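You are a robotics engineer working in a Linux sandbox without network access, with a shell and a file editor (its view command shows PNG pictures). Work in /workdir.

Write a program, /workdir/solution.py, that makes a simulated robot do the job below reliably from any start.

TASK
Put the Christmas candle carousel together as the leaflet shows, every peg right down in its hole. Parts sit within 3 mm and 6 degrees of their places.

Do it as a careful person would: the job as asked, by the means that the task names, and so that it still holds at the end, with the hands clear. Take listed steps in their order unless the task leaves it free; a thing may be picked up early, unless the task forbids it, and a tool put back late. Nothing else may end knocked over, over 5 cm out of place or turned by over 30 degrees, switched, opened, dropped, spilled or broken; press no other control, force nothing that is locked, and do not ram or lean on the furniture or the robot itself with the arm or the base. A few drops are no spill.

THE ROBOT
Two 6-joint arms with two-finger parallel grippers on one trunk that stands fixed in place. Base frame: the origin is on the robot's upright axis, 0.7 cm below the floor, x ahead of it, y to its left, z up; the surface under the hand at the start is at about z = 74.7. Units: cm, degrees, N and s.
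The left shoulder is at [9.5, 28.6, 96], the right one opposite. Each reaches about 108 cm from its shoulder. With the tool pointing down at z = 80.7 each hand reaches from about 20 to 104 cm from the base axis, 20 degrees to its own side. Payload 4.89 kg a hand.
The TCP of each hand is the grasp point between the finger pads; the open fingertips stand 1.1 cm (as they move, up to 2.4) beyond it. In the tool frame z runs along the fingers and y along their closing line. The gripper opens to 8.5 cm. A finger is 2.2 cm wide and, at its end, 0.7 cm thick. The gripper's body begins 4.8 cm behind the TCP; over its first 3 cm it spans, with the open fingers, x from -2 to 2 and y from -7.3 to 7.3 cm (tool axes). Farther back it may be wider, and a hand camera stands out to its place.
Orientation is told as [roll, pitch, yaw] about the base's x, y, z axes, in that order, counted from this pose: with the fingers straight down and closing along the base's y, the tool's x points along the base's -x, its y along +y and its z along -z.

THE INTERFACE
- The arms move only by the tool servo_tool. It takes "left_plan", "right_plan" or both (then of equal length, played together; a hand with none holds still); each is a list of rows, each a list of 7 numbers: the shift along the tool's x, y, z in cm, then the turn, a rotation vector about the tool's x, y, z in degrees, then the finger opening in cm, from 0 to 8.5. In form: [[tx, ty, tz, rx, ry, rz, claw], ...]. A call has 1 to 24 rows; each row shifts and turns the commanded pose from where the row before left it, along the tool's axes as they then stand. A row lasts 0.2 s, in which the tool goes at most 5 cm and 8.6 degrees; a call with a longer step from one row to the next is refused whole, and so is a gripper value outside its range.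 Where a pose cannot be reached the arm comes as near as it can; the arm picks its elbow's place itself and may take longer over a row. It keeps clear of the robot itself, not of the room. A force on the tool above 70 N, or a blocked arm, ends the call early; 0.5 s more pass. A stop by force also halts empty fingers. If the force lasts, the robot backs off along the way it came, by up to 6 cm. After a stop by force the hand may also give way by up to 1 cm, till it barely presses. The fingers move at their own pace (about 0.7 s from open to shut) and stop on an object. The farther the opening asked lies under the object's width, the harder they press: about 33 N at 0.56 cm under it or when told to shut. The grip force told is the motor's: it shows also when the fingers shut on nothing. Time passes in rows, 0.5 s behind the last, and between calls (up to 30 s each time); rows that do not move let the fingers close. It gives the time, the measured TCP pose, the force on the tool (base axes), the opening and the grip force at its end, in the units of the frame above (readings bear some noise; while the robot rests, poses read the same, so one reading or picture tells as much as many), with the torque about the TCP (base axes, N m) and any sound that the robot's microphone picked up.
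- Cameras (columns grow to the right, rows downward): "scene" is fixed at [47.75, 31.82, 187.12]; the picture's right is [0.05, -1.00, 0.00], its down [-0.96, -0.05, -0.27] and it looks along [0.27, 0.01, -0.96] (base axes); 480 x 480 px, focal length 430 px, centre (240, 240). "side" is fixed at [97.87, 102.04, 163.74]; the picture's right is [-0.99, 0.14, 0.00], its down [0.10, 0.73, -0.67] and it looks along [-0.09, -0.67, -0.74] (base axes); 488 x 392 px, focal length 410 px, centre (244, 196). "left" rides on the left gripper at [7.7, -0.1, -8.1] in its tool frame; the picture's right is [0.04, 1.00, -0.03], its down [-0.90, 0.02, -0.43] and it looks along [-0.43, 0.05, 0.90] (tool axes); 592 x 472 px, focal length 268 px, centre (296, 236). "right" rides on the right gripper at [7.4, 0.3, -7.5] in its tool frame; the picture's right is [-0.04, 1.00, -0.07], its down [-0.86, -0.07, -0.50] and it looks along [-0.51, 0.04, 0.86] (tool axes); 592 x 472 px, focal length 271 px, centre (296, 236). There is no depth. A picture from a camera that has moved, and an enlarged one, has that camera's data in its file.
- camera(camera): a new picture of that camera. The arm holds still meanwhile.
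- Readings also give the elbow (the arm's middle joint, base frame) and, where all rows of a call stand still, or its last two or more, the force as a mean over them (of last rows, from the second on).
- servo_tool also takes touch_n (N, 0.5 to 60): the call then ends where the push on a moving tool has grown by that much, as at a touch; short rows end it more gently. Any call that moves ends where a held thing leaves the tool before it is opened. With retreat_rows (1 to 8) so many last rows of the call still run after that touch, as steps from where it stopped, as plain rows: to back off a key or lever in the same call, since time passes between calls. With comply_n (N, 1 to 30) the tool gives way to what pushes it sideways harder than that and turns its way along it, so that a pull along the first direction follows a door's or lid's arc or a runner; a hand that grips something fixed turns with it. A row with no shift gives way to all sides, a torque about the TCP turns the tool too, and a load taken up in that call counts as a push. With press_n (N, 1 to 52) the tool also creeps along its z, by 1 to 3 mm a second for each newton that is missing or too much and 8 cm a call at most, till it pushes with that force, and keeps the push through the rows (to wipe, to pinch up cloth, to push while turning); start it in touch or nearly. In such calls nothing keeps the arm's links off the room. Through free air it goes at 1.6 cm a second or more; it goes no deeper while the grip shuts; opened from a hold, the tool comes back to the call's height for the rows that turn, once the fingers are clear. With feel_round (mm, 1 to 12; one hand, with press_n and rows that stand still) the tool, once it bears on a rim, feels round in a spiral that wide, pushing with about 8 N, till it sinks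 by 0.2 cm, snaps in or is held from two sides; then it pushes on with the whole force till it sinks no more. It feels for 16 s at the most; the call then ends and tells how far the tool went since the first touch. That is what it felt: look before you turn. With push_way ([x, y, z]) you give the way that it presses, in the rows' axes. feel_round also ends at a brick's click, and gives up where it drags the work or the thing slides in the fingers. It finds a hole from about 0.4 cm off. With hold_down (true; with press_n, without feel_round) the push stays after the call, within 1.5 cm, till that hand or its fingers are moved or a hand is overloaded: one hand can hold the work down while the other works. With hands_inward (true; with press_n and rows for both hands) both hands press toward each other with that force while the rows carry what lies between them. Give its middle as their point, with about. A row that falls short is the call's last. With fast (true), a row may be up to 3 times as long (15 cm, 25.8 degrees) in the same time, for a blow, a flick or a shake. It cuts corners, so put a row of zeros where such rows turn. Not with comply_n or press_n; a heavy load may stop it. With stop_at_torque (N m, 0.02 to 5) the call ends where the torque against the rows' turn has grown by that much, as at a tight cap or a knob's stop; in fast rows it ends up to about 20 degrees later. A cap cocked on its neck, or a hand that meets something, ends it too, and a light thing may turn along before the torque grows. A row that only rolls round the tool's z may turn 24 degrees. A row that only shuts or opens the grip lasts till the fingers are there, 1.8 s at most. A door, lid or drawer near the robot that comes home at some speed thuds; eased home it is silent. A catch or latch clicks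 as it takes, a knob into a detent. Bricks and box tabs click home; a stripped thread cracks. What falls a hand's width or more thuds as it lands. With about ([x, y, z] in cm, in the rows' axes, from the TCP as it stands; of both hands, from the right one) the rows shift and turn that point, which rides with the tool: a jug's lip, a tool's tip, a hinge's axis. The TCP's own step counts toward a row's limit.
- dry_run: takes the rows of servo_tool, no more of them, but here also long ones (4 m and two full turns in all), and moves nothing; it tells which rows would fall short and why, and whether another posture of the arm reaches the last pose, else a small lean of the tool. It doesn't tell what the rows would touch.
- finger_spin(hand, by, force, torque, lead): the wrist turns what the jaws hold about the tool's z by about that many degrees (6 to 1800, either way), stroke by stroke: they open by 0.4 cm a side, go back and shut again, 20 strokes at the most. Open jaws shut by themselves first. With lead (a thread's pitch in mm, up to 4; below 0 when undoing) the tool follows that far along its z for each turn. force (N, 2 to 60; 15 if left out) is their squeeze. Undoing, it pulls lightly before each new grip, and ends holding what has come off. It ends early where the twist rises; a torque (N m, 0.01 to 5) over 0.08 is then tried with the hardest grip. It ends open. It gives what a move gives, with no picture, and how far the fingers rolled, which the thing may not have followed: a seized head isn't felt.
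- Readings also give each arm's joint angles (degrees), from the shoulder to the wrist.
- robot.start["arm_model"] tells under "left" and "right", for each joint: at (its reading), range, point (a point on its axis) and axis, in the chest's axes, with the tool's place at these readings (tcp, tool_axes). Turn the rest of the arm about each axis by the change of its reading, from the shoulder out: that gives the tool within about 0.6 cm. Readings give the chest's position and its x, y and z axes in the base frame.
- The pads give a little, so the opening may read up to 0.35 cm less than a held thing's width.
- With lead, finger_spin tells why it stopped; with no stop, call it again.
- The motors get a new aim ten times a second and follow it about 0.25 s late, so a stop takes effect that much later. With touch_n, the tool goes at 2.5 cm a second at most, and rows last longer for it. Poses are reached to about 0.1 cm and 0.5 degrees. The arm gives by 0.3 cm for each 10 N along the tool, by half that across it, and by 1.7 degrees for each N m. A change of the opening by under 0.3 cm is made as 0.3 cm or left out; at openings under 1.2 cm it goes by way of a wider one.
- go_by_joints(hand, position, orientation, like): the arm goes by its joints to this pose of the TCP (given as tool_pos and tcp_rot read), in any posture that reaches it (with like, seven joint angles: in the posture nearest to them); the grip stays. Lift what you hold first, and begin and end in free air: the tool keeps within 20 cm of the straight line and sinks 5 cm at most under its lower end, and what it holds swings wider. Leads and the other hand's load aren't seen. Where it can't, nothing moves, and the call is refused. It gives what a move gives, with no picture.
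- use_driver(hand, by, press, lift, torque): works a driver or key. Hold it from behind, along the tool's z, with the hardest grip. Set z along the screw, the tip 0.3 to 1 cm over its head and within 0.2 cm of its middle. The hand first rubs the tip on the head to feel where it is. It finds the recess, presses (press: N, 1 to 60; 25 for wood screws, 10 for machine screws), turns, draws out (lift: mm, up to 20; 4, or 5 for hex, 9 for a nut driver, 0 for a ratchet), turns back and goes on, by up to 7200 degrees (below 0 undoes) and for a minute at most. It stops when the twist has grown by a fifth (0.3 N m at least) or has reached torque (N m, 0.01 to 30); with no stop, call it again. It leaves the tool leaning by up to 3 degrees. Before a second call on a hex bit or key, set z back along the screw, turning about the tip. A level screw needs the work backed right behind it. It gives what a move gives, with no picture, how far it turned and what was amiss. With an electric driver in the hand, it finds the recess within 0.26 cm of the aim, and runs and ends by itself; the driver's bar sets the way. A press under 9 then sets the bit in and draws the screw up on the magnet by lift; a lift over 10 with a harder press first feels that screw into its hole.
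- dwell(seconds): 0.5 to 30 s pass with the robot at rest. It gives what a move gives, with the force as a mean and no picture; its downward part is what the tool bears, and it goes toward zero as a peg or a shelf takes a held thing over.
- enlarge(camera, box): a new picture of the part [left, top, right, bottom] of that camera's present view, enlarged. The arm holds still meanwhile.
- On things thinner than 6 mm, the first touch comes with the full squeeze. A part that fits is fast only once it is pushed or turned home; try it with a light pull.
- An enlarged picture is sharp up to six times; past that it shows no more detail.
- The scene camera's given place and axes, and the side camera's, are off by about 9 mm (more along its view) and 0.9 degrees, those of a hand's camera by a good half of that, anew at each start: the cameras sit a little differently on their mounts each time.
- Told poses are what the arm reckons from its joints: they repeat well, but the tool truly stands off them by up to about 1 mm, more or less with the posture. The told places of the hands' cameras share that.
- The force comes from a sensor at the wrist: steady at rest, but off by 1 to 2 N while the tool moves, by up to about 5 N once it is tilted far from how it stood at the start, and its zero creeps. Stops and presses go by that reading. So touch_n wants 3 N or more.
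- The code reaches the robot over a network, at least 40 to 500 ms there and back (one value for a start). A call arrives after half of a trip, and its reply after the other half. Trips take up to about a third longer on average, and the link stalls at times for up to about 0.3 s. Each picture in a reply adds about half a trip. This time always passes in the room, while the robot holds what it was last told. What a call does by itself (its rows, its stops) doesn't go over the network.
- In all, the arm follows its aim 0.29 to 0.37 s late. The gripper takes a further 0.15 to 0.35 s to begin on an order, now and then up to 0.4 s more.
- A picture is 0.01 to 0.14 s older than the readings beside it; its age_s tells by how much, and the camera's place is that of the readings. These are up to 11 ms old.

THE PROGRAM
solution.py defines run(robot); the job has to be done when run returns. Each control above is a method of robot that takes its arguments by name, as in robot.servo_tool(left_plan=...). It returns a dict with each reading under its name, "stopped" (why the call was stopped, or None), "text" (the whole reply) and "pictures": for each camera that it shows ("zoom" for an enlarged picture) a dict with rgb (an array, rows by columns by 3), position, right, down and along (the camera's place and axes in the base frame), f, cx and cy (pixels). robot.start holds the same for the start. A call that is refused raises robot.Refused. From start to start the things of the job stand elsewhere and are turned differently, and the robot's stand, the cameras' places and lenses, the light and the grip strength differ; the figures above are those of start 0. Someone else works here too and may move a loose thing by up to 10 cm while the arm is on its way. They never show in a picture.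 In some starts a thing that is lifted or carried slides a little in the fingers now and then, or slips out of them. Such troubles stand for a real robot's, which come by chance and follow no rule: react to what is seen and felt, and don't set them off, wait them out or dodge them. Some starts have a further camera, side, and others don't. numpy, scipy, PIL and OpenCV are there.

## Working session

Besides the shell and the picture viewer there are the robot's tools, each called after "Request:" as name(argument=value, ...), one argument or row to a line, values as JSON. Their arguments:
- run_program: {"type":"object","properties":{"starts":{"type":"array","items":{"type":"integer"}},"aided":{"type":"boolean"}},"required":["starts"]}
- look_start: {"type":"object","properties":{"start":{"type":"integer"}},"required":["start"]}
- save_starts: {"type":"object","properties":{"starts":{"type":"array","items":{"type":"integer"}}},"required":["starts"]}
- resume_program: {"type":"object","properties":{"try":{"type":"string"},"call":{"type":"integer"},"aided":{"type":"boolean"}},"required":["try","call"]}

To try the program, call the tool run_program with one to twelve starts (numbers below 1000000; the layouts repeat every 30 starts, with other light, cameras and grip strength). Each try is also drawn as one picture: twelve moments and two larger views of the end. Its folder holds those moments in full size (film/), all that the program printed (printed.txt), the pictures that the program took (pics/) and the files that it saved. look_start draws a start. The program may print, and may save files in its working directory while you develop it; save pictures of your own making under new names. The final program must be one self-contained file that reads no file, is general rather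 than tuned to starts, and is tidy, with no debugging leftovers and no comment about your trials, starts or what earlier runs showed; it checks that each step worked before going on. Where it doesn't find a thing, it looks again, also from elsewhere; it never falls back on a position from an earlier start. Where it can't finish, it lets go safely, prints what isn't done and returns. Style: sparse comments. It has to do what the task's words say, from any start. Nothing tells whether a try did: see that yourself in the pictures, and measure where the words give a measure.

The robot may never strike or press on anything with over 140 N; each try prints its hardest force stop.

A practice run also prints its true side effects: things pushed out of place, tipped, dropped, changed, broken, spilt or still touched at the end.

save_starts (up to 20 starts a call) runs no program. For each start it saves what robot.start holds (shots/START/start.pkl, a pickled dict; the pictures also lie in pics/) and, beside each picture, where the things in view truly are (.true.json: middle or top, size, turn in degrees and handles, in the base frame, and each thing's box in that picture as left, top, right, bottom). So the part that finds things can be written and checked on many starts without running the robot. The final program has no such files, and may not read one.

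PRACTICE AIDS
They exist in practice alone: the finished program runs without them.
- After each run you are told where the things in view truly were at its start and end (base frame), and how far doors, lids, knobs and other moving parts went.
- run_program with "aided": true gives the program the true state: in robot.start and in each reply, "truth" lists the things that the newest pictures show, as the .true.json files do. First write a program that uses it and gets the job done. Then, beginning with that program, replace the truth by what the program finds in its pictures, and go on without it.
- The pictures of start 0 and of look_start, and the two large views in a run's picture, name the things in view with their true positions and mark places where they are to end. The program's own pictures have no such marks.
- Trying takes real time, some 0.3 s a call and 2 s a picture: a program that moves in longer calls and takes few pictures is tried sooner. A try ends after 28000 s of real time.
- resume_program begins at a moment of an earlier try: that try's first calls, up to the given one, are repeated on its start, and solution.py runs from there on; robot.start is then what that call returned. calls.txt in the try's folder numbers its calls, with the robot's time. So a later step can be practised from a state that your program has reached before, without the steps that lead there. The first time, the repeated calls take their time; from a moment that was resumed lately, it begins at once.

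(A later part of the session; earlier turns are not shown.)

```bash
cd /workdir && ls && ls runs | tail -20 && wc -l src/*.py
```

```text
build.sh
dev
mont.py
pics
rect.py
runs
shots
solution.py
src
start0
tr.py
v
013_start60
013_start73
014_start60
014_start76
014_start80
014_start82
015_start110
015_start122
015_start129
015_start130
015_start131
015_start139
015_start144
015_start148
016_start133
016_start135
016_start137
016_start140
016_start169
016_start178
  106 src/a_core.py
  204 src/b_shapes.py
  195 src/c_view.py
  189 src/d_fit.py
  193 src/e_arm.py
  106 src/f_plan.py
  140 src/g_bench.py
  465 src/h_job.py
 1598 total
```

```bash
cd /workdir && cat src/a_core.py src/b_shapes.py
```

```text
"""Assembles the candle carousel with the left hand while the right hand's camera watches from the side."""
import itertools
from functools import cached_property, lru_cache

import cv2
import numpy as np
from scipy import ndimage
from scipy.optimize import least_squares, linear_sum_assignment
from scipy.spatial import ConvexHull
from scipy.spatial.transform import Rotation

UP = np.array([0.0, 0.0, 1.0])
DOWNWARD = np.diag([-1.0, 1.0, -1.0])
RANDOM = np.random.default_rng(0)


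class Setback(Exception):
    """A step did not work out."""


# ---------------------------------------------------------------- geometry

def norm(v):
    return np.linalg.norm(v, axis=-1)


def span(v):
    """The level part of a length."""
    return norm(v[..., :2])


def dot(a, b):
    return (a * b).sum(-1)


def unit(v):
    v = np.asarray(v, float)
    return v / np.maximum(norm(v), 1e-9)[..., None]


def turn(degrees):
    return cv2.Rodrigues(np.radians(np.asarray(degrees, float)))[0]


def turn_of(R):
    return Rotation.from_matrix(R).as_rotvec(degrees=True)


def angle(a, b):
    return np.degrees(np.arccos(np.clip(dot(unit(a), unit(b)), -1, 1)))


def bearing(v):
    return np.degrees(np.arctan2(v[..., 1], v[..., 0]))


def heading(degrees):
    a = np.radians(degrees)
    return np.stack([np.cos(a), np.sin(a), 0 * a], -1)


def swing(a, b):
    """The least rotation that takes direction a to b."""
    return turn(unit(np.cross(a, b)) * angle(a, b))


def pose(p=(0, 0, 0), R=np.eye(3)):
    T = np.eye(4)
    T[:3, :3], T[:3, 3] = R, p
    return T


def inverse(T):
    return pose(-T[:3, 3] @ T[:3, :3], T[:3, :3].T)


def apply(T, points):
    return np.asarray(points, float) @ T[:3, :3].T + T[:3, 3]


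def shifted(T, by):
    return pose(by) @ T


def spun(degrees):
    return pose(R=turn(UP * degrees))


def levelled(T):
    return pose(T[:3, 3], swing(T[:3, 2], UP) @ T[:3, :3])


def nudged(T, step):
    return T @ pose(step[:3], turn(step[3:]))


def offset(A, B):
    """The step that nudges pose A to pose B."""
    D = inverse(A) @ B
    return np.r_[D[:3, 3], turn_of(D[:3, :3])]


def grid(*axes):
    return np.stack(np.meshgrid(*axes, indexing="ij"), -1).reshape(-1, len(axes)).astype(float)


# ---------------------------------------------------------------- shapes
# Sizes are those of a kit whose base is 19 cm wide; the kit's scale is measured at each start.
# A shape is a list of convex pieces, each a colour and its corner points, with z along the part's axis.

def lathe(*profile, at=(0, 0)):
    a = np.radians(np.arange(0, 360, 15))
    return np.vstack([np.c_[at[0] + r * np.cos(a), at[1] + r * np.sin(a), np.full(len(a), h)] for h, r in profile])


def slab(x, y, low, high):
    return grid([-x, x], [-y, y], [low, high])


def fourfold(x, y):
    return [(x, y), (-y, x), (-x, -y), (y, -x)]


# Hue, saturation and value of each colour: the middles, then the half ranges.
COLOURS = {"green": (120, 0.43, 0.35, 35, 0.18, 0.27), "red": (3, 0.73, 0.6, 13, 0.2, 0.42),
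           "brass": (38, 0.83, 0.3, 15, 0.2, 0.28), "wood": (40, 0.4, 0.65, 18, 0.2, 0.36),
           "brown": (20, 0.55, 0.4, 12, 0.2, 0.3), "blue": (195, 0.45, 0.7, 28, 0.27, 0.33),
           "white": (0, 0, 0.8, 180, 0.2, 0.3), "hole": (0, 0.5, 0.1, 180, 0.5, 0.3)}
COLOUR_NAMES = list(COLOURS)
PEG = lathe((0, 0.19), (0.32, 0.38), (0.96, 0.38))
PILLAR_END = [PEG, lathe((0.96, 0.755), (2.1, 0.755), (2.4, 0.585)),
              lathe((2.4, 0.585), (2.7, 0.735), (2.83, 0.735), (3.13, 0.615))]
BLADE = np.array([(x, y * j, 0.08 * k) for x, y in ((1.3, 0.28), (8.8, 1.81), (9.38, 0.96)) for j, k in fourfold(1, 1)])
RACKS = [(-26.44, 6.72 * i) for i in (-1.5, -0.5, 0.5, 1.5)]
RACK_HOLES = [[(x + 6.72 * i, y) for i in (-1.5, -0.5, 0.5, 1.5)] for x, y in RACKS]
HOLES = {"turntable": [(0, 0)], "pillar": fourfold(3.84, 3.84), "tree": fourfold(7.2, 0), "holder": fourfold(7.01, 7.01)}
PATTERN = np.array([(*h, 0) for holes in HOLES.values() for h in holes])
SHAPES = {
    "turntable": [("brass", lathe((0, 0.3), (0.2, 0.465), (1.01, 0.465))), ("brass", lathe((1.01, 1.13), (1.21, 1.13))),
                  ("red", lathe((1.21, 3.27), (1.82, 3.27))), ("wood", lathe((1.82, 0.665), (9.75, 0.665), (10.35, 0.36))),
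                  ("brass", lathe((10.35, 0.28), (16.44, 0.28), (16.65, 0.14)))],
    "pillar": [("wood", p) for p in (*PILLAR_END, lathe((3.13, 0.615), (5, 0.72), (7, 0.72), (8.87, 0.615)),
                                     *(p * [1, 1, -1] + UP * 12 for p in PILLAR_END))],
    "tree": [("wood", PEG), ("brown", lathe((0.96, 0.665), (1.54, 0.665))),
             ("green", lathe((1.54, 1.19), (2.43, 1.19), (3.08, 0.69))),
             ("green", lathe((3.08, 0.93), (3.92, 0.93), (4.52, 0.54))),
             ("green", lathe((4.52, 0.665), (4.9, 0.665), (6.145, 0.09)))],
    "holder": [("brass", lathe((0, 0.24), (0.23, 0.38), (0.96, 0.38))),
               ("brass", lathe((0.96, 1.04), (1.31, 1.43), (1.36, 1.43))), ("brass", lathe((1.36, 0.955), (2.685, 0.955))),
               ("hole", lathe((2.59, 0.71)))],
    "candle": [("red", lathe((0, 0.52), (0.28, 0.67), (5.66, 0.67), (6.335, 0.18)))],
    "roof": [("red", slab(4.98, 4.98, 0, 0.9)), ("wood", lathe((0.9, 1.34), (2.35, 1.34), (2.49, 1.22))),
             ("hole", lathe((2.49, 0.35))), *(("hole", lathe((0.9, 0.45), at=h)) for h in HOLES["pillar"])],
    "fan": [("red", lathe((0, 1.41), (2.55, 1.41))), ("brass", lathe((2.55, 0.75), (3.87, 0.75), (4.8, 0.2))),
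            *(("wood", (BLADE @ turn([28.5, 0, 0]).T + UP * 1.28) @ turn(UP * a).T) for a in range(0, 360, 36))],
    "base": [("red", slab(9.47, 9.47, -1.92, -1.2)), ("wood", slab(8.93, 8.93, -1.2, 0)),
             *(("hole", lathe((0, 0.403 if any(h) else 0.5), at=h)) for h in PATTERN)],
    "mat": [("blue", np.vstack([slab(42.1, 13.4, -1.15, -0.5), slab(41.6, 12.9, -0.5, 0)])),
            ("brown", slab(2.46, 1.34, 0, 1.15) + (16.7, -8.65, 0)), ("wood", lathe((0, 0.3), (1.3, 0.3), at=(32.45, -3.35))),
            *(("brown", slab(12, 1.34, 0, 1.15) + (*at, 0)) for at in RACKS),
            *(("hole", lathe((1.15, 0.74 if i == 1 else 0.45), at=h)) for i, row in enumerate(RACK_HOLES) for h in row)],
}
LEAFLET = [("white", np.array([(x, y - t, z) for x in (-21, 21) for y, z in ((0, 0.5), (-15, 26.5)) for t in (0, 0.2)]))]
ROUND = ("turntable", "pillar", "tree", "holder", "candle")


def fingertip(width):
    """How far beyond the TCP the fingertips stand at this opening."""
    return np.sqrt(5.715 ** 2 - (width / 2 - 0.55) ** 2) - 3.295


@lru_cache(maxsize=None)
def gripper(tenths):
    y, tip = tenths / 20, fingertip(tenths / 10)
    link = [(y + 0.15, tip - 3.9), (y + 1.4, tip - 3.7), (y + 3.2, tip - 5.2), (6.4 + y / 4, -7.3), (5.5, -9.5), (0.8, -9.5)]
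    finger = [grid([-1.1, 1.1], [y, y + 0.7], [tip - 3.8, tip]), grid([-0.75, 0.75], [y + 0.7, y + 1.35], [tip - 3.8, tip - 0.6]),
              np.array([(x, *corner) for x in (-1.4, 1.4) for corner in link])]
    body = [slab(2, y + 1.6, -9.5, -4.6), lathe((-20, 4.5), (-9.2, 4.3))[::3], grid([-5.9, -3], [-2.1, 2.1], [-12.8, -8.2]),
            grid([3, 10.4], [-2, 2], [-15, -10]), grid([6, 10.4], [-2, 2], [-10, -7.8])]
    return Shape("gripper", [("grey", p) for p in [p * [1, side, 1] for p in finger for side in (1, -1)] + body])


class Piece:
    """A convex piece of a shape."""

    def __init__(self, colour, points):
        self.colour, self.points = colour, points
        self.centre = (points.min(0) + points.max(0)) / 2
        self.radius = norm(points - self.centre).max()
        self.planes = None if colour == "hole" else np.unique(ConvexHull(points).equations.round(5), axis=0)

    def contains(self, points, margin):
        return self.planes is not None and (points @ self.planes[:, :3].T + self.planes[:, 3]).max(1).min() < margin

    def entry(self, eye, points):
        """How far along the way from the eye to each point the sight line enters the piece; inf if it never does."""
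        rays = points - eye
        entries = np.full(len(rays), np.inf)
        if self.planes is not None:
            lead = self.centre - eye
            near = lead @ lead - (unit(rays) @ lead) ** 2 < self.radius ** 2
            rate = rays[near] @ self.planes[:, :3].T + 1e-12
            at = -(self.planes[:, :3] @ eye + self.planes[:, 3] + 0.015) / rate
            enter, leave = np.where(rate < 0, at, 0).max(1), np.where(rate > 0, at, np.inf).min(1)
            entries[near] = np.where((0 < enter) & (enter < leave), enter, np.inf)
        return entries

    def contour(self, eye, spacing):
        """Points along the piece's contour as seen from the eye, and their outward normals."""
        seen = (self.points - eye) @ swing(UP, self.centre - eye + 1e-4)
        order = cv2.convexHull((seen[:, :2] / seen[:, 2:] * 1000).astype(np.float32), returnPoints=False)
        ring = self.points[order[:, 0]]
        sides = np.roll(ring, -1, 0) - ring
        normals = np.cross(sides, unit(ring - eye))
        lengths = norm(normals) + 1e-9
        ends = np.cumsum(lengths)
        count = int(np.clip(ends[-1] / spacing, 6, 160))
        marks = (np.arange(count) + 0.5) * ends[-1] / count
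        i = np.searchsorted(ends, marks)
        return ring[i] + sides[i] * (1 - (ends[i] - marks) / lengths[i])[:, None], unit(normals[i])


class Shape:
    def __init__(self, kind, pieces, scale=1.0):
        self.kind, self.scale = kind, scale
        self.pieces = [Piece(colour, points * scale) for colour, points in pieces]
        self.points = np.vstack([p.points for p in self.pieces])
        self.centre = (self.points.min(0) + self.points.max(0)) / 2
        self.radius = norm(self.points - self.centre).max()
        self.height = self.points[:, 2].max()
        self.flip = pose(UP * self.height, DOWNWARD)

    @cached_property
    def skin(self):
        """Points spread over the surface."""
        points = [self.points]
        for piece in self.pieces:
            if piece.colour != "hole":
                for corners in piece.points[ConvexHull(piece.points).simplices]:
                    points += [np.linspace(a, b, int(norm(a - b) / 0.7) + 2) for a, b in itertools.combinations(corners, 2)]
        points = np.vstack(points)
        return points[np.unique(np.round(points / 0.6), axis=0, return_index=True)[1]]

    @cached_property
    def templates(self):
        """Outlines from above and, for a round shape, from every 5 degrees on down its x side."""
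        outlines = []
        for a in range(0, 181, 5) if self.kind in ROUND else [0]:
            outline = Thing(self).outline(self.centre + turn([0, a, 0]) @ UP * (50 + 2 * self.radius), 0.25)
            pick = np.linspace(0, len(outline[0]) - 1, 40 if self.kind in ROUND else 72).round().astype(int)
            outlines.append([values[pick] for values in outline])
        return [np.array(values) for values in zip(*outlines)]


class Thing:
    """A shape at a pose."""

    def __init__(self, shape, T=np.eye(4)):
        self.shape, self.kind, self.T = shape, shape.kind, T
        self.shown = self.support = 0.0

    @property
    def centre(self):
        return apply(self.T, self.shape.centre)

    @property
    def points(self):
        return apply(self.T, self.shape.points)

    @property
    def axis(self):
        return self.T[:3, 2]

    @property
    def mark(self):
        return self.support * self.shown / (self.shown + 0.7)

    def overlaps(self, other):
        core = other.centre + np.outer([-0.2, 0, 0.2], other.axis) * other.shape.height * (other.shape.height > 5.5)
        return any(piece.contains(apply(inverse(self.T), core), 0.2) for piece in self.shape.pieces)

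    def hides(self, eye, points):
        lead = self.centre - eye
        if not (lead @ lead - (unit(points - eye) @ lead) ** 2 < self.shape.radius ** 2).any():
            return np.zeros(len(points), bool)
        back = inverse(self.T)
        eye, points = apply(back, eye), apply(back, points)
        return np.any([piece.entry(eye, points) < 1 for piece in self.shape.pieces], 0)

    def outline(self, eye, spacing):
        """Points, normals and inner colours of the thing's edges that show from the eye."""
        local = apply(inverse(self.T), eye)
        contours = [piece.contour(local, spacing) for piece in self.shape.pieces]
        points, normals = (np.vstack(values) for values in zip(*contours))
        colours = np.repeat([COLOUR_NAMES.index(p.colour) for p in self.shape.pieces], [len(c[0]) for c in contours])
        shown = np.ones(len(points), bool)
        probes = points + np.outer(colours == COLOUR_NAMES.index("hole"), UP * 0.15)
        for piece in self.shape.pieces:
            at, beside = piece.entry(local, np.vstack([probes, probes + 0.07 * normals])).reshape(2, -1)
            shown &= (at >= 1) & (np.isinf(beside) | (colours != COLOUR_NAMES.index(piece.colour)))
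        return apply(self.T, points[shown]), normals[shown] @ self.T[:3, :3].T, colours[shown]


def joined(things):
    """The things as one, in the first one's frame."""
    back = inverse(things[0].T)
    pieces = [(p.colour, apply(back @ t.T, p.points)) for t in things for p in t.shape.pieces]
    return Thing(Shape("group", pieces), things[0].T)
```

```bash
cd /workdir && cat src/e_arm.py src/f_plan.py
```

```text
# ---------------------------------------------------------------- the arms

ROOM_TO_TAKE, ROOM_TO_LEAVE = 1.6, 1.0


class Terrain:
    """The heights of the things' tops, widened by several margins."""
    CELL, CORNER, SIZE = 0.2, np.array([0, -70]), np.array([700, 900])
    MARGINS = (1, 2, 4, 7, 13)

    def __init__(self, things, floor):
        self.top = np.full(self.SIZE, floor, np.float32)
        for thing in things:
            for piece in thing.shape.pieces:
                self.stamp(piece, thing.T)

    def cells(self, points):
        return np.clip((points[..., :2] - self.CORNER) / self.CELL + 0.5, 0, self.SIZE - 1).astype(int)

    def stamp(self, piece, T):
        cells, back = self.cells(apply(T, piece.points)), inverse(T)
        cells = grid(*map(np.arange, cells.min(0), cells.max(0) + 1)).astype(int)
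        ground = np.c_[cells * self.CELL + self.CORNER, np.zeros(len(cells))]
        tops = 1e5 * (1 - piece.entry(apply(back, ground.mean(0) + UP * 1e5), apply(back, ground)))
        self.top[tuple(cells.T)] = np.maximum(self.top[tuple(cells.T)], tops)

    @cached_property
    def widened(self):
        maps = [self.top]
        for r in np.diff((0, *self.MARGINS)):
            maps.append(cv2.dilate(maps[-1], np.uint8(np.hypot(*np.ogrid[-r:r + 1, -r:r + 1]) < r + 0.45)))
        return np.stack(maps[1:], -1).reshape(-1, len(self.MARGINS))

    def height(self, points):
        return self.top[tuple(self.cells(points).T)]

    def gaps(self, points):
        """For each set of points and each margin, the least height of the points over the terrain."""
        return (points[..., 2:] - self.widened[self.cells(points) @ (self.SIZE[1], 1)]).min(-2)


def placed(poses, points):
    return points @ poses[:, :3, :3].transpose(0, 2, 1) + poses[:, None, :3, 3]


class Arm:
    def __init__(self, robot, side):
        self.robot, self.side = robot, side
        self.read(robot.start)
        self.aim, self.claw = self.tool, 8.5
        self.held = self.origin = None
        model = robot.start["arm_model"][side]
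        points, axes = np.array(model["point"]), np.array(model["axis"])
        flat = points - np.outer(points @ axes[1], axes[1])
        self.shoulder = points[0] + robot.start["chest position"]
        self.upper, self.fore = norm(flat[3] - flat[1]), norm(flat[4] - flat[3])
        self.aside = (points[5] - points[0]) @ axes[1]
        self.wrist = abs((points[6] - points[5]) @ axes[5])
        self.length = abs((model["tcp"] - points[5]) @ axes[6])

    def read(self, reply):
        R = Rotation.from_euler("xyz", reply[self.side + "_tcp_rot"], degrees=True).as_matrix()
        self.tool = pose(reply[self.side + "_tool_pos"], R @ DOWNWARD)
        self.width, self.force = reply[self.side + "_width"], np.array(reply[self.side + "_ft_force"])

    @property
    def hand(self):
        return Thing(gripper(round(self.width * 10)), self.tool)

    @property
    def load(self):
        return Thing(self.held.shape, self.tool @ self.held.T)

    def posture(self, T):
        """For tool poses: azimuth, pitch, roll and spin; the reach to spare; and the joints from the elbow on."""
        x, z = T[..., :3, 0], T[..., :3, 2]
        last = T[..., :3, 3] - self.length * z - self.shoulder
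        azimuth = bearing(last) - np.degrees(np.arcsin(self.aside / np.maximum(span(last), 20)))
        ahead, across = heading(azimuth), heading(azimuth + 90)
        w = unit(np.cross(z, across))
        middle = last - self.wrist * w
        first = middle - self.aside * across
        reach = norm(first)[..., None]
        along = np.minimum((reach ** 2 + self.upper ** 2 - self.fore ** 2) / (2 * reach), self.upper)
        elbow = unit(first) * along + np.cross(unit(first), across) * np.sqrt(self.upper ** 2 - along ** 2)
        pitch, spin = np.degrees([np.arctan2(w[..., 2], dot(w, ahead)), np.arctan2(dot(x, np.cross(z, w)), -dot(x, w))])
        angles = np.stack([azimuth, pitch, 90 - angle(z, across), spin], -1)
        return angles, self.upper + self.fore - reach[..., 0], np.stack([elbow, first, middle, last], -2) + self.shoulder

    @staticmethod
    def attitude(azimuth, pitch, roll, spin):
        return turn(UP * azimuth) @ turn([0, -pitch, 0]) @ turn([roll, 0, 0]) @ turn(UP * spin) @ DOWNWARD

    def body(self, poses, width):
        """Points on the gripper and under the wrist and forearm, for each tool pose."""
        joints = self.posture(poses)[2]
        blend = np.array([np.interp([0.55, 0.7, 0.85, 1, 1.33, 1.67, 2, 2.5, 3], range(4), row) for row in np.eye(4)]).T
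        ball = np.vstack([heading(np.arange(0, 360, 45)) * 6 - UP * 4.5, heading(np.arange(0, 360, 120)) * 2.5 - UP * 7])
        links = ((blend @ joints)[:, :, None] + ball).reshape(len(poses), -1, 3)
        return np.concatenate([placed(poses, gripper(round(width * 10)).skin), links], 1)

    def within_reach(self, poses, pivot):
        """The poses, leaned toward the shoulder about a point of the tool as far as it takes to reach them."""
        poses = np.array(poses)
        for _ in range(60):
            angles, spare, _ = self.posture(poses)
            far = spare < 0.6
            if not far.any():
                break
            (azimuth, pitch), lack = angles[far, :2].T, np.minimum(0.63 - spare[far], 1.5)[:, None]
            point = placed(poses[far], pivot[None])[:, 0] - heading(azimuth) * lack * (pitch >= 48)[:, None]
            lean = Rotation.from_rotvec(heading(azimuth - 90) * lack * 1.5 * (pitch < 48)[:, None], degrees=True)
            poses[far, :3, :3] = lean.as_matrix() @ poses[far, :3, :3]
            poses[far, :3, 3] = point - poses[far, :3, :3] @ pivot
        return poses

    def between(self, A, B, shares):
        a, b = self.posture(A)[0], self.posture(B)[0]
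        poses = [pose(A[:3, 3] + (B[:3, 3] - A[:3, 3]) * s, self.attitude(*(a + (b - a) * s))) for s in shares]
        return self.within_reach(poses, self.held.T[:3, 3] if self.held else UP * 2)

    def leg(self, A, B, stride):
        """Poses that lead from A to B, gently at both ends."""
        for count in itertools.count(1):
            paces = np.minimum(np.minimum(np.arange(count), np.arange(count)[::-1]) + (0.4 if stride > 1 else 1), 1)
            poses = self.between(A, B, np.cumsum([0, *paces]) / paces.sum())
            steps = np.array([offset(a, b) for a, b in zip(poses, poses[1:])])
            if norm(steps[:, :3]).max() <= stride and norm(steps[:, 3:]).max() < 8.3:
                return list(poses[1:])
            if count > 150:
                raise Setback("there is no smooth way for the arm")

    def play(self, poses, restarts=2, **options):
        """Runs through the poses; tells why it stopped early, if it did."""
        chunk = np.array_split(poses, (len(poses) + 23) // 24)[0]
        rows = [[*offset(a, b).tolist(), float(self.claw)] for a, b in zip([self.aim, *chunk], chunk)]
        reply = self.robot.servo_tool(**{self.side + "_plan": rows}, **options)
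        self.read(reply)
        miss = offset(chunk[-1], self.tool)
        why = reply["stopped"] or ("it fell short" if norm(miss[:3]) > 1 or norm(miss[3:]) > 3 else None)
        self.aim = pose(self.tool[:3, 3], (chunk[-1] if norm(miss[3:]) < 1 else self.tool)[:3, :3]) if why else chunk[-1]
        if self.held and self.width < self.claw + 0.2:
            kind, self.held = self.held.kind, None
            raise Setback(f"the {kind} has slipped out of the fingers")
        if why and "left the tool" in why and restarts:
            return self.play(poses[np.argmin([norm(offset(self.tool, T)) for T in chunk]):], restarts - 1, **options)
        return why if why or len(chunk) == len(poses) else self.play(poses[len(chunk):], **options)

    def go(self, *goals, stride=4.8):
        why = self.play([p for a, b in zip((self.aim, *goals), goals) for p in self.leg(a, b, stride)])
        if why:
            raise Setback(f"the arm stopped: {why}")

    def travel(self, goal, terrain, claw=None):
        """Goes straight up, over whatever stands on the way, and straight down to the goal."""
        step = offset(self.aim, goal)
        if norm(step[:3]) < 1 and norm(step[3:]) < 5 and claw is None:
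            return self.go(goal)
        poses = self.between(self.aim, goal, np.linspace(0, 1, 30))
        points = self.body(poses, max(self.width, claw or 0))
        if self.held:
            points = np.concatenate([points, placed(poses @ self.held.T, self.held.shape.skin)], 1)
        height = (poses[:, 2, 3] - terrain.gaps(points)[:, -1]).max() + 2
        up, over = (shifted(T, UP * max(height - T[2, 3], 0)) for T in (self.aim, goal))
        if claw is not None and claw > self.claw and height > self.aim[2, 3]:
            self.go(up)
        self.claw = self.claw if claw is None else claw
        self.go(*[T for T, end in ((up, self.aim), (over, goal)) if T[2, 3] > end[2, 3] + 0.01], goal)

    def creep(self, goal, stride=1.0, **options):
        """A short move that brings the measured pose, not the commanded one, to the goal."""
        step = offset(self.tool, goal)
        count = int(max(norm(step[:3]) / stride, norm(step[3:]) / 4)) + 1
        return self.play([nudged(self.aim, step * (i + 1) / count) for i in range(count)], **options)

    def grip(self, claw):
        self.claw = claw
        self.play([self.aim])

    def seize(self, part, width, slack=0.0):
        """Shuts the fingers on a part that should be that wide."""
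        self.grip(max(width - 0.8, 0))
        if not 0.95 * width - 0.3 < self.width < 1.05 * width + 0.2 + slack:
            self.grip(min(max(width, self.width) + ROOM_TO_LEAVE, 8.5))
            raise Setback(f"the fingers missed the {part.kind}")
        self.held, self.origin = Thing(part.shape, inverse(self.tool) @ part.T), part.T

    def let_go(self):
        part, self.held = self.load, None
        self.grip(min(self.width + ROOM_TO_LEAVE, 8.5))
        return part


# ---------------------------------------------------------------- choosing grips

# Where each part is held: the lowest height for a fingertip, the band that the pads bear on, and its width.
BANDS = {"turntable": [(12.6, 10.4, 16.4, 0.56), (6.5, 5, 9.75, 1.33)], "pillar": [(8.4, 9.1, 11.04, 1.5)],
         "tree": [(1.27, 1.54, 2.43, 2.38)], "holder": [(1.62, 1.7, 2.685, 1.91)], "candle": [(3.2, 3, 5.66, 1.34)],
         "roof": [(1.2, 1.3, 2.4, 2.68)], "fan": [(2.75, 2.85, 3.87, 1.5)]}
# Further bands, good only for shifting a part.
HANDLES = {"turntable": [(0.2, 1.21, 1.82, 6.54)], "pillar": [(4.4, 5, 7, 1.44)], "candle": [(0, 0.3, 3.7, 1.34)],
           "tree": [(0.2, 1.54, 2.43, 2.38), (-1.35, 0.3, 0.96, 0.76)], "holder": [(-1.35, 0.2, 0.96, 0.76), (-0.7, 0.2, 0.96, 0.76)]}
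# For parts that are not round: the turn after which they look the same, and the sides from which they are gripped.
SYMMETRY = {"roof": (90, (22.5, 67.5)), "fan": (36, (0, 12, 24))}


class Grip:
    """A pose of the tool in a part's frame."""

    def __init__(self, T, width, contact, cost):
        self.T, self.width, self.contact, self.cost = T, width, contact, cost


@lru_cache(maxsize=None)
def grips(shape, shifting):
    """The best grips at each lean of the tool against the part's axis, with the fingertips more or less far past it."""
    found, sides = [], (0,) if shape.kind in ROUND else SYMMETRY[shape.kind][1]
    bands, surface = BANDS[shape.kind] + HANDLES.get(shape.kind, []) * shifting, np.vstack([shape.points, shape.skin])
    for (floor, low, high, width), lean in itertools.product(np.multiply(bands, shape.scale), range(-175, 181, 5)):
        R, band = turn([0, lean, 0]) @ DOWNWARD, np.outer(np.arange(low, high, 0.05), UP)
        tips = grid(np.arange(-2.4, 2.5, 0.1), [0], floor + 1.1 * abs(R[0, 2]) + np.array([0, 0.5, 1.5]))
        x, _, z = np.moveaxis((band - tips[:, None]) @ R, -1, 0)
        touching = (abs(x) < 0.95) & (-3.6 < z) & (z < -0.15)
        contact = touching.sum(1) * 0.05
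        off_middle = abs((x * touching).sum(1)) / (touching.sum(1) + 1e-6)
        cost = 3 * (1 - np.minimum(contact / min(high - low, 2), 1)) + 0.5 * off_middle + 0.1 * (tips[:, 2] - floor)
        past = tips[:, 0] * np.sign(R[0, 2]) + 1.1 * abs(R[2, 2])
        cost = np.where(contact > 0.45, cost + np.maximum(1.1 - past, 0), np.inf)
        for i in {np.where(past < most, cost, np.inf).argmin() for most in (0.55, 0.75, 1, 1.3, 9)}:
            T = pose(tips[i] - R[:, 2] * fingertip(width), R)
            pieces = gripper(round(width * 10)).pieces[:4] + gripper(round((width + ROOM_TO_TAKE) * 10)).pieces[4:]
            if np.isfinite(cost[i]) and not any(p.contains(apply(inverse(T), surface), 0.8 if k > 3 else -0.08) for k, p in enumerate(pieces)):
                found += [Grip(spun(a) @ T, width, contact[i], cost[i]) for a in sides]
    return found


def alike(shape, T):
    """Poses in which the part fills the same space as in T."""
    if shape.kind not in ROUND:
        return np.array([T @ spun(a) for a in range(0, 360, SYMMETRY[shape.kind][0])])
    poses = np.array([T @ spun(bearing(T[2]) + a) for a in range(0, 360, 10)])
    return np.concatenate([poses, poses @ shape.flip]) if shape.kind == "pillar" else poses


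def awkwardness(arm, poses, grip):
    """What each tool pose costs the arm, obstacles aside; inf where it can't be had."""
    angles, spare, joints = arm.posture(poses)
    spare = np.minimum(spare, arm.posture(shifted(poses, UP * 7))[1])
    tilt = angle(poses[:, :3, 2], -UP)
    possible = (spare > 0.65) & (tilt < 76) & (abs(angles[:, 1:]) < (70, 66, 165)).all(1)
    possible &= (abs(poses[:, 2, 1]) * (grip.contact + 0.8) < 0.45) & (span(joints[:, 1] - arm.shoulder) > 24)
    return np.where(possible, (tilt / 35) ** 2 + (angles[:, 3] / 200) ** 2 + 0.2 * np.maximum(3 - spare, 0), np.inf)


def best_pose(arm, terrain, poses, grip, room):
    """The cost of the best of the tool poses that can be reached from above, and its number."""
    costs = awkwardness(arm, poses, grip)
    crowding = np.zeros(len(poses))
    for lift in (0, 10, 13, 16):
        lifted = shifted(poses, UP * lift)
        i = np.flatnonzero(np.isfinite(costs) & ((lift == 0) | (arm.posture(lifted)[1] < 0.6)))
        if len(i):
            gaps = terrain.gaps(arm.body(arm.within_reach(lifted[i], inverse(grip.T)[:3, 3]), grip.width + room))
            crowding[i] = np.maximum(crowding[i], np.array([np.inf, 9, 3.5, 1, 0.25, 0])[(gaps > 0.12).sum(1)])
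    costs += crowding
    return costs.min(), costs.argmin()


def easiest(arm, terrain, poses, room):
    """Of the poses for the held part, the one that is easiest to bring about, or None."""
    grip = Grip(inverse(arm.held.T), arm.width, 0, 0)
    cost, k = best_pose(arm, terrain, poses @ grip.T, grip, room) if len(poses) else (np.inf, 0)
    return poses[k] if np.isfinite(cost) else None


def best_moves(arm, shape, sources, targets):
    """For each source and target, both a pose and its terrain: the cost of that move, the grip and the pose it refers to."""
    sites, options = sources + targets, grips(shape, targets[0] is sources[0])
    ends = [alike(shape, T) for T, _ in sites]
    least = np.array([[awkwardness(arm, poses @ grip.T, grip).min() for grip in options] for poses in ends])

    @lru_cache(maxsize=None)
    def end_cost(e, g):
        room = ROOM_TO_TAKE if e < len(sources) else ROOM_TO_LEAVE
        return best_pose(arm, sites[e][1], ends[e] @ options[g].T, options[g], room)

    costs, moves = np.full((len(sources), len(targets)), np.inf), {}
    for i, j in np.ndindex(costs.shape):
        bounds = least[i] + least[len(sources) + j] + [grip.cost for grip in options]
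        for g in np.argsort(bounds):
            if bounds[g] >= costs[i, j]:
                break
            cost, k = end_cost(i, g)
            if cost < costs[i, j] and cost + end_cost(len(sources) + j, g)[0] + options[g].cost < costs[i, j]:
                costs[i, j] = cost + end_cost(len(sources) + j, g)[0] + options[g].cost
                moves[i, j] = options[g], ends[i][k]
    return costs, moves
```

```bash
cd /workdir && cat src/g_bench.py
```

```text
# ---------------------------------------------------------------- what lies on the table

# The leaflet's steps: where on the base each kind of part goes, how high its foot ends, and how far it slides in.
STEPS = {"turntable": (HOLES["turntable"], -1.01, 1.01), "pillar": (HOLES["pillar"], -0.96, 0.96),
         "tree": (HOLES["tree"], -0.96, 0.96), "holder": (HOLES["holder"], -0.96, 0.96),
         "candle": (HOLES["holder"], 0.41, 1.32), "roof": ([(0, 0)], 10.08, 5.56), "fan": ([(0, 0)], 14.25, 1.39)}
PLACES = [(kind, (*at, height)) for kind, (holes, height, _) in STEPS.items() for at in holes]
TELLTALES = {"roof": "red", "fan": "red", "turntable": "red", "tree": "green", "candle": "red", "holder": "brass", "pillar": "wood"}


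class Bench:
    """The things on the table as last seen."""

    def __init__(self, board, scale):
        self.scale = scale
        self.shapes = {kind: Shape(kind, pieces, scale) for kind, pieces in SHAPES.items()}
        self.base = Thing(self.shapes["base"], board)
        self.mat = self.leaflet = None
        self.loose, self.seated, self.groups = [], {}, {}
        self.fresh = False

    @property
    def floor(self):
        return self.mat.T[2, 3] - 1.15 * self.scale

    @property
    def mounted(self):
        return [Thing(self.shapes[kind], self.base.T @ T) for (kind, _), T in self.seated.items()]

    @property
    def fixtures(self):
        return [t for t in (self.base, self.mat, self.leaflet) if t]

    @property
    def things(self):
        return self.fixtures + self.mounted + self.loose

    @property
    def carousel(self):
        key = frozenset(self.seated)
        if key not in self.groups:
            self.groups = {key: joined([self.base] + self.mounted).shape}
        return Thing(self.groups[key], self.base.T)

    @property
    def open_places(self):
        return [place for place in PLACES if place not in self.seated]

    def seat(self, place):
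        return pose(np.multiply(place[1], self.scale))

    def find_mat(self, views):
        centres = self.base.T[:3, 3] + RANDOM.uniform([-17, -17, -1.4], [17, 17, -1.2], (150000, 3))
        guesses = level_guesses(centres, RANDOM.uniform(0, 360, len(centres)))
        found = search(self.shapes["mat"], guesses, views, [], self.base.T[2, 3] - 5, play=FLAT)
        if not found:
            raise Setback("the mat is not found")
        self.mat = found[0]

    def find_leaflet(self, views):
        centres = apply(self.mat.T, RANDOM.uniform([-60, -55, 12.2], [30, -18, 12.4], (120000, 3)))
        guesses = level_guesses(centres, bearing(self.mat.T[:3, 0]) + RANDOM.normal(0, 20, len(centres)))
        found = search(Shape("leaflet", LEAFLET), guesses, views, [], self.floor - 1, play=FLAT)
        self.leaflet = found[0] if found else self.leaflet

    def find_base(self, views, others=()):
        """Follows the base, also if it has been shifted."""
        carousel, others = self.carousel, [*others, *self.loose]
        fit(carousel, views, others, play=(2, 2, 0.5, 3, 3, 5))
        if carousel.support < 0.4:
            centres = self.base.centre + RANDOM.uniform([-14, -14, 0], [14, 14, 0], (60000, 3))
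            guesses = level_guesses(centres, bearing(self.base.T[:3, 0]) + RANDOM.uniform(-45, 45, len(centres)))
            for base in climb(self.base.shape, guesses, views, 4, True):
                other = Thing(carousel.shape, base.T)
                carousel = other if fit(other, views, others) > carousel.mark else carousel
        if carousel.support < 0.25:
            raise Setback("the base is not found")
        self.base.T = levelled(carousel.T) if angle(carousel.axis, UP) < 1 else carousel.T

    def find_seated(self, views):
        """Looks at each place in the carousel, the top ones first."""
        for place in PLACES[::-1]:
            known = place in self.seated
            part = Thing(self.shapes[place[0]], self.base.T @ self.seated.pop(place, self.seat(place)))
            spins = grid([0], [0], [0], [0], [0], [0, 12, 24] if part.kind == "fan" else [0])
            refit(part, views, self.things, spins, 0.5, play=(0.1, 0.1, 0.3, 2, 2, 25))
            if (part.support > (0.25 if known else 0.5)) if part.shown > 0.4 else known:
                self.note_if_seated(part)

    def note_if_seated(self, part):
        for place in [place for place in PLACES if place[0] == part.kind]:
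            ideal = Thing(part.shape, self.base.T @ self.seat(place))
            tilt, spin = angle(ideal.axis, part.axis), bearing((inverse(ideal.T) @ part.T)[:3, 0])
            upright = tilt < 8 or part.kind == "pillar" and tilt > 172
            square = part.kind != "roof" or abs((spin + 45) % 90 - 45) < 6
            if upright and square and norm(ideal.centre - part.centre) < 0.55:
                self.seated[place] = self.seat(place) @ spun(spin * (part.kind == "fan"))
                return True
        return False

    def find_parts(self, views):
        """Keeps the parts that still show where they were, looks for the others, and tells seated from loose."""
        self.loose = [part for part in self.loose if fit(part, views, self.things) > 0.5 and not self.note_if_seated(part)]
        self.find_seated(views)
        space = apply(self.mat.T, grid(np.arange(-62, 62, 0.5), np.arange(-36, 32, 0.5), np.arange(-0.5, 5, 0.8)))
        levels = self.floor + np.array([0, 0, 1.15, 1.15, 1.35, 3.07]) * self.scale
        for kind, colour in TELLTALES.items():
            missing = len(STEPS[kind][0]) - sum(thing.kind == kind for thing in self.things)
            if missing > 0:
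                free = space[Terrain([t for t in self.things[2:] if t.T[2, 3] < self.floor + 9], 0).height(space) == 0]
                guesses = colour_guesses(self.shapes[kind], colour, views, free, levels, 300000 if kind == "pillar" else 50000)
                found = search(self.shapes[kind], guesses, views, self.things, self.floor, missing)
                self.loose += [part for part in found if not self.note_if_seated(part)]
        self.fresh = True

    def on_base(self, part):
        return abs(apply(inverse(self.base.T), part.points)[:, :2]).max(1).min() < 8.2 * self.scale

    def free_spots(self, top, avoid=()):
        """Points on the mat and the bare table, and the room round each."""
        plan = grid(np.arange(-64, 64, 0.5), np.arange(-32, 32, 0.5), [-1.15])
        points = apply(self.mat.T, plan)
        tints = unit(top.look_up(cv2.medianBlur(top.rgb, 9), points))
        points[:, 2] = Terrain([*self.things, *avoid], self.floor).height(points)
        low = (points[:, 2] < self.floor + 0.05) & (top.look_up(top.valid, points) > 0)
        table = low & (norm(tints - np.median(tints[low & (abs(plan[:, :2]) < (46, 17)).all(1)], 0)) < 0.07)
        mat = abs(points[:, 2] - self.mat.T[2, 3]) < 0.05
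        return points, sum(ndimage.distance_transform_edt(np.pad(level.reshape(256, 128), 1), 0.5) for level in (table, mat))[1:-1, 1:-1].ravel()

    def check(self, views, hand):
        """Makes sure that whatever the views show well is still where it was."""
        things = self.things
        for thing in things:
            if thing.kind in TELLTALES or thing is self.base:
                twin = Thing(thing.shape, thing.T)
                fit(twin, views, [t for t in things if t is not thing] + [hand], (0.3,), (0.15, 0.15, 0.15, 1, 1, 1))
                if twin.shown > 0.6 and twin.support < 0.15:
                    raise Setback(f"the {thing.kind} is no longer where it was")
```

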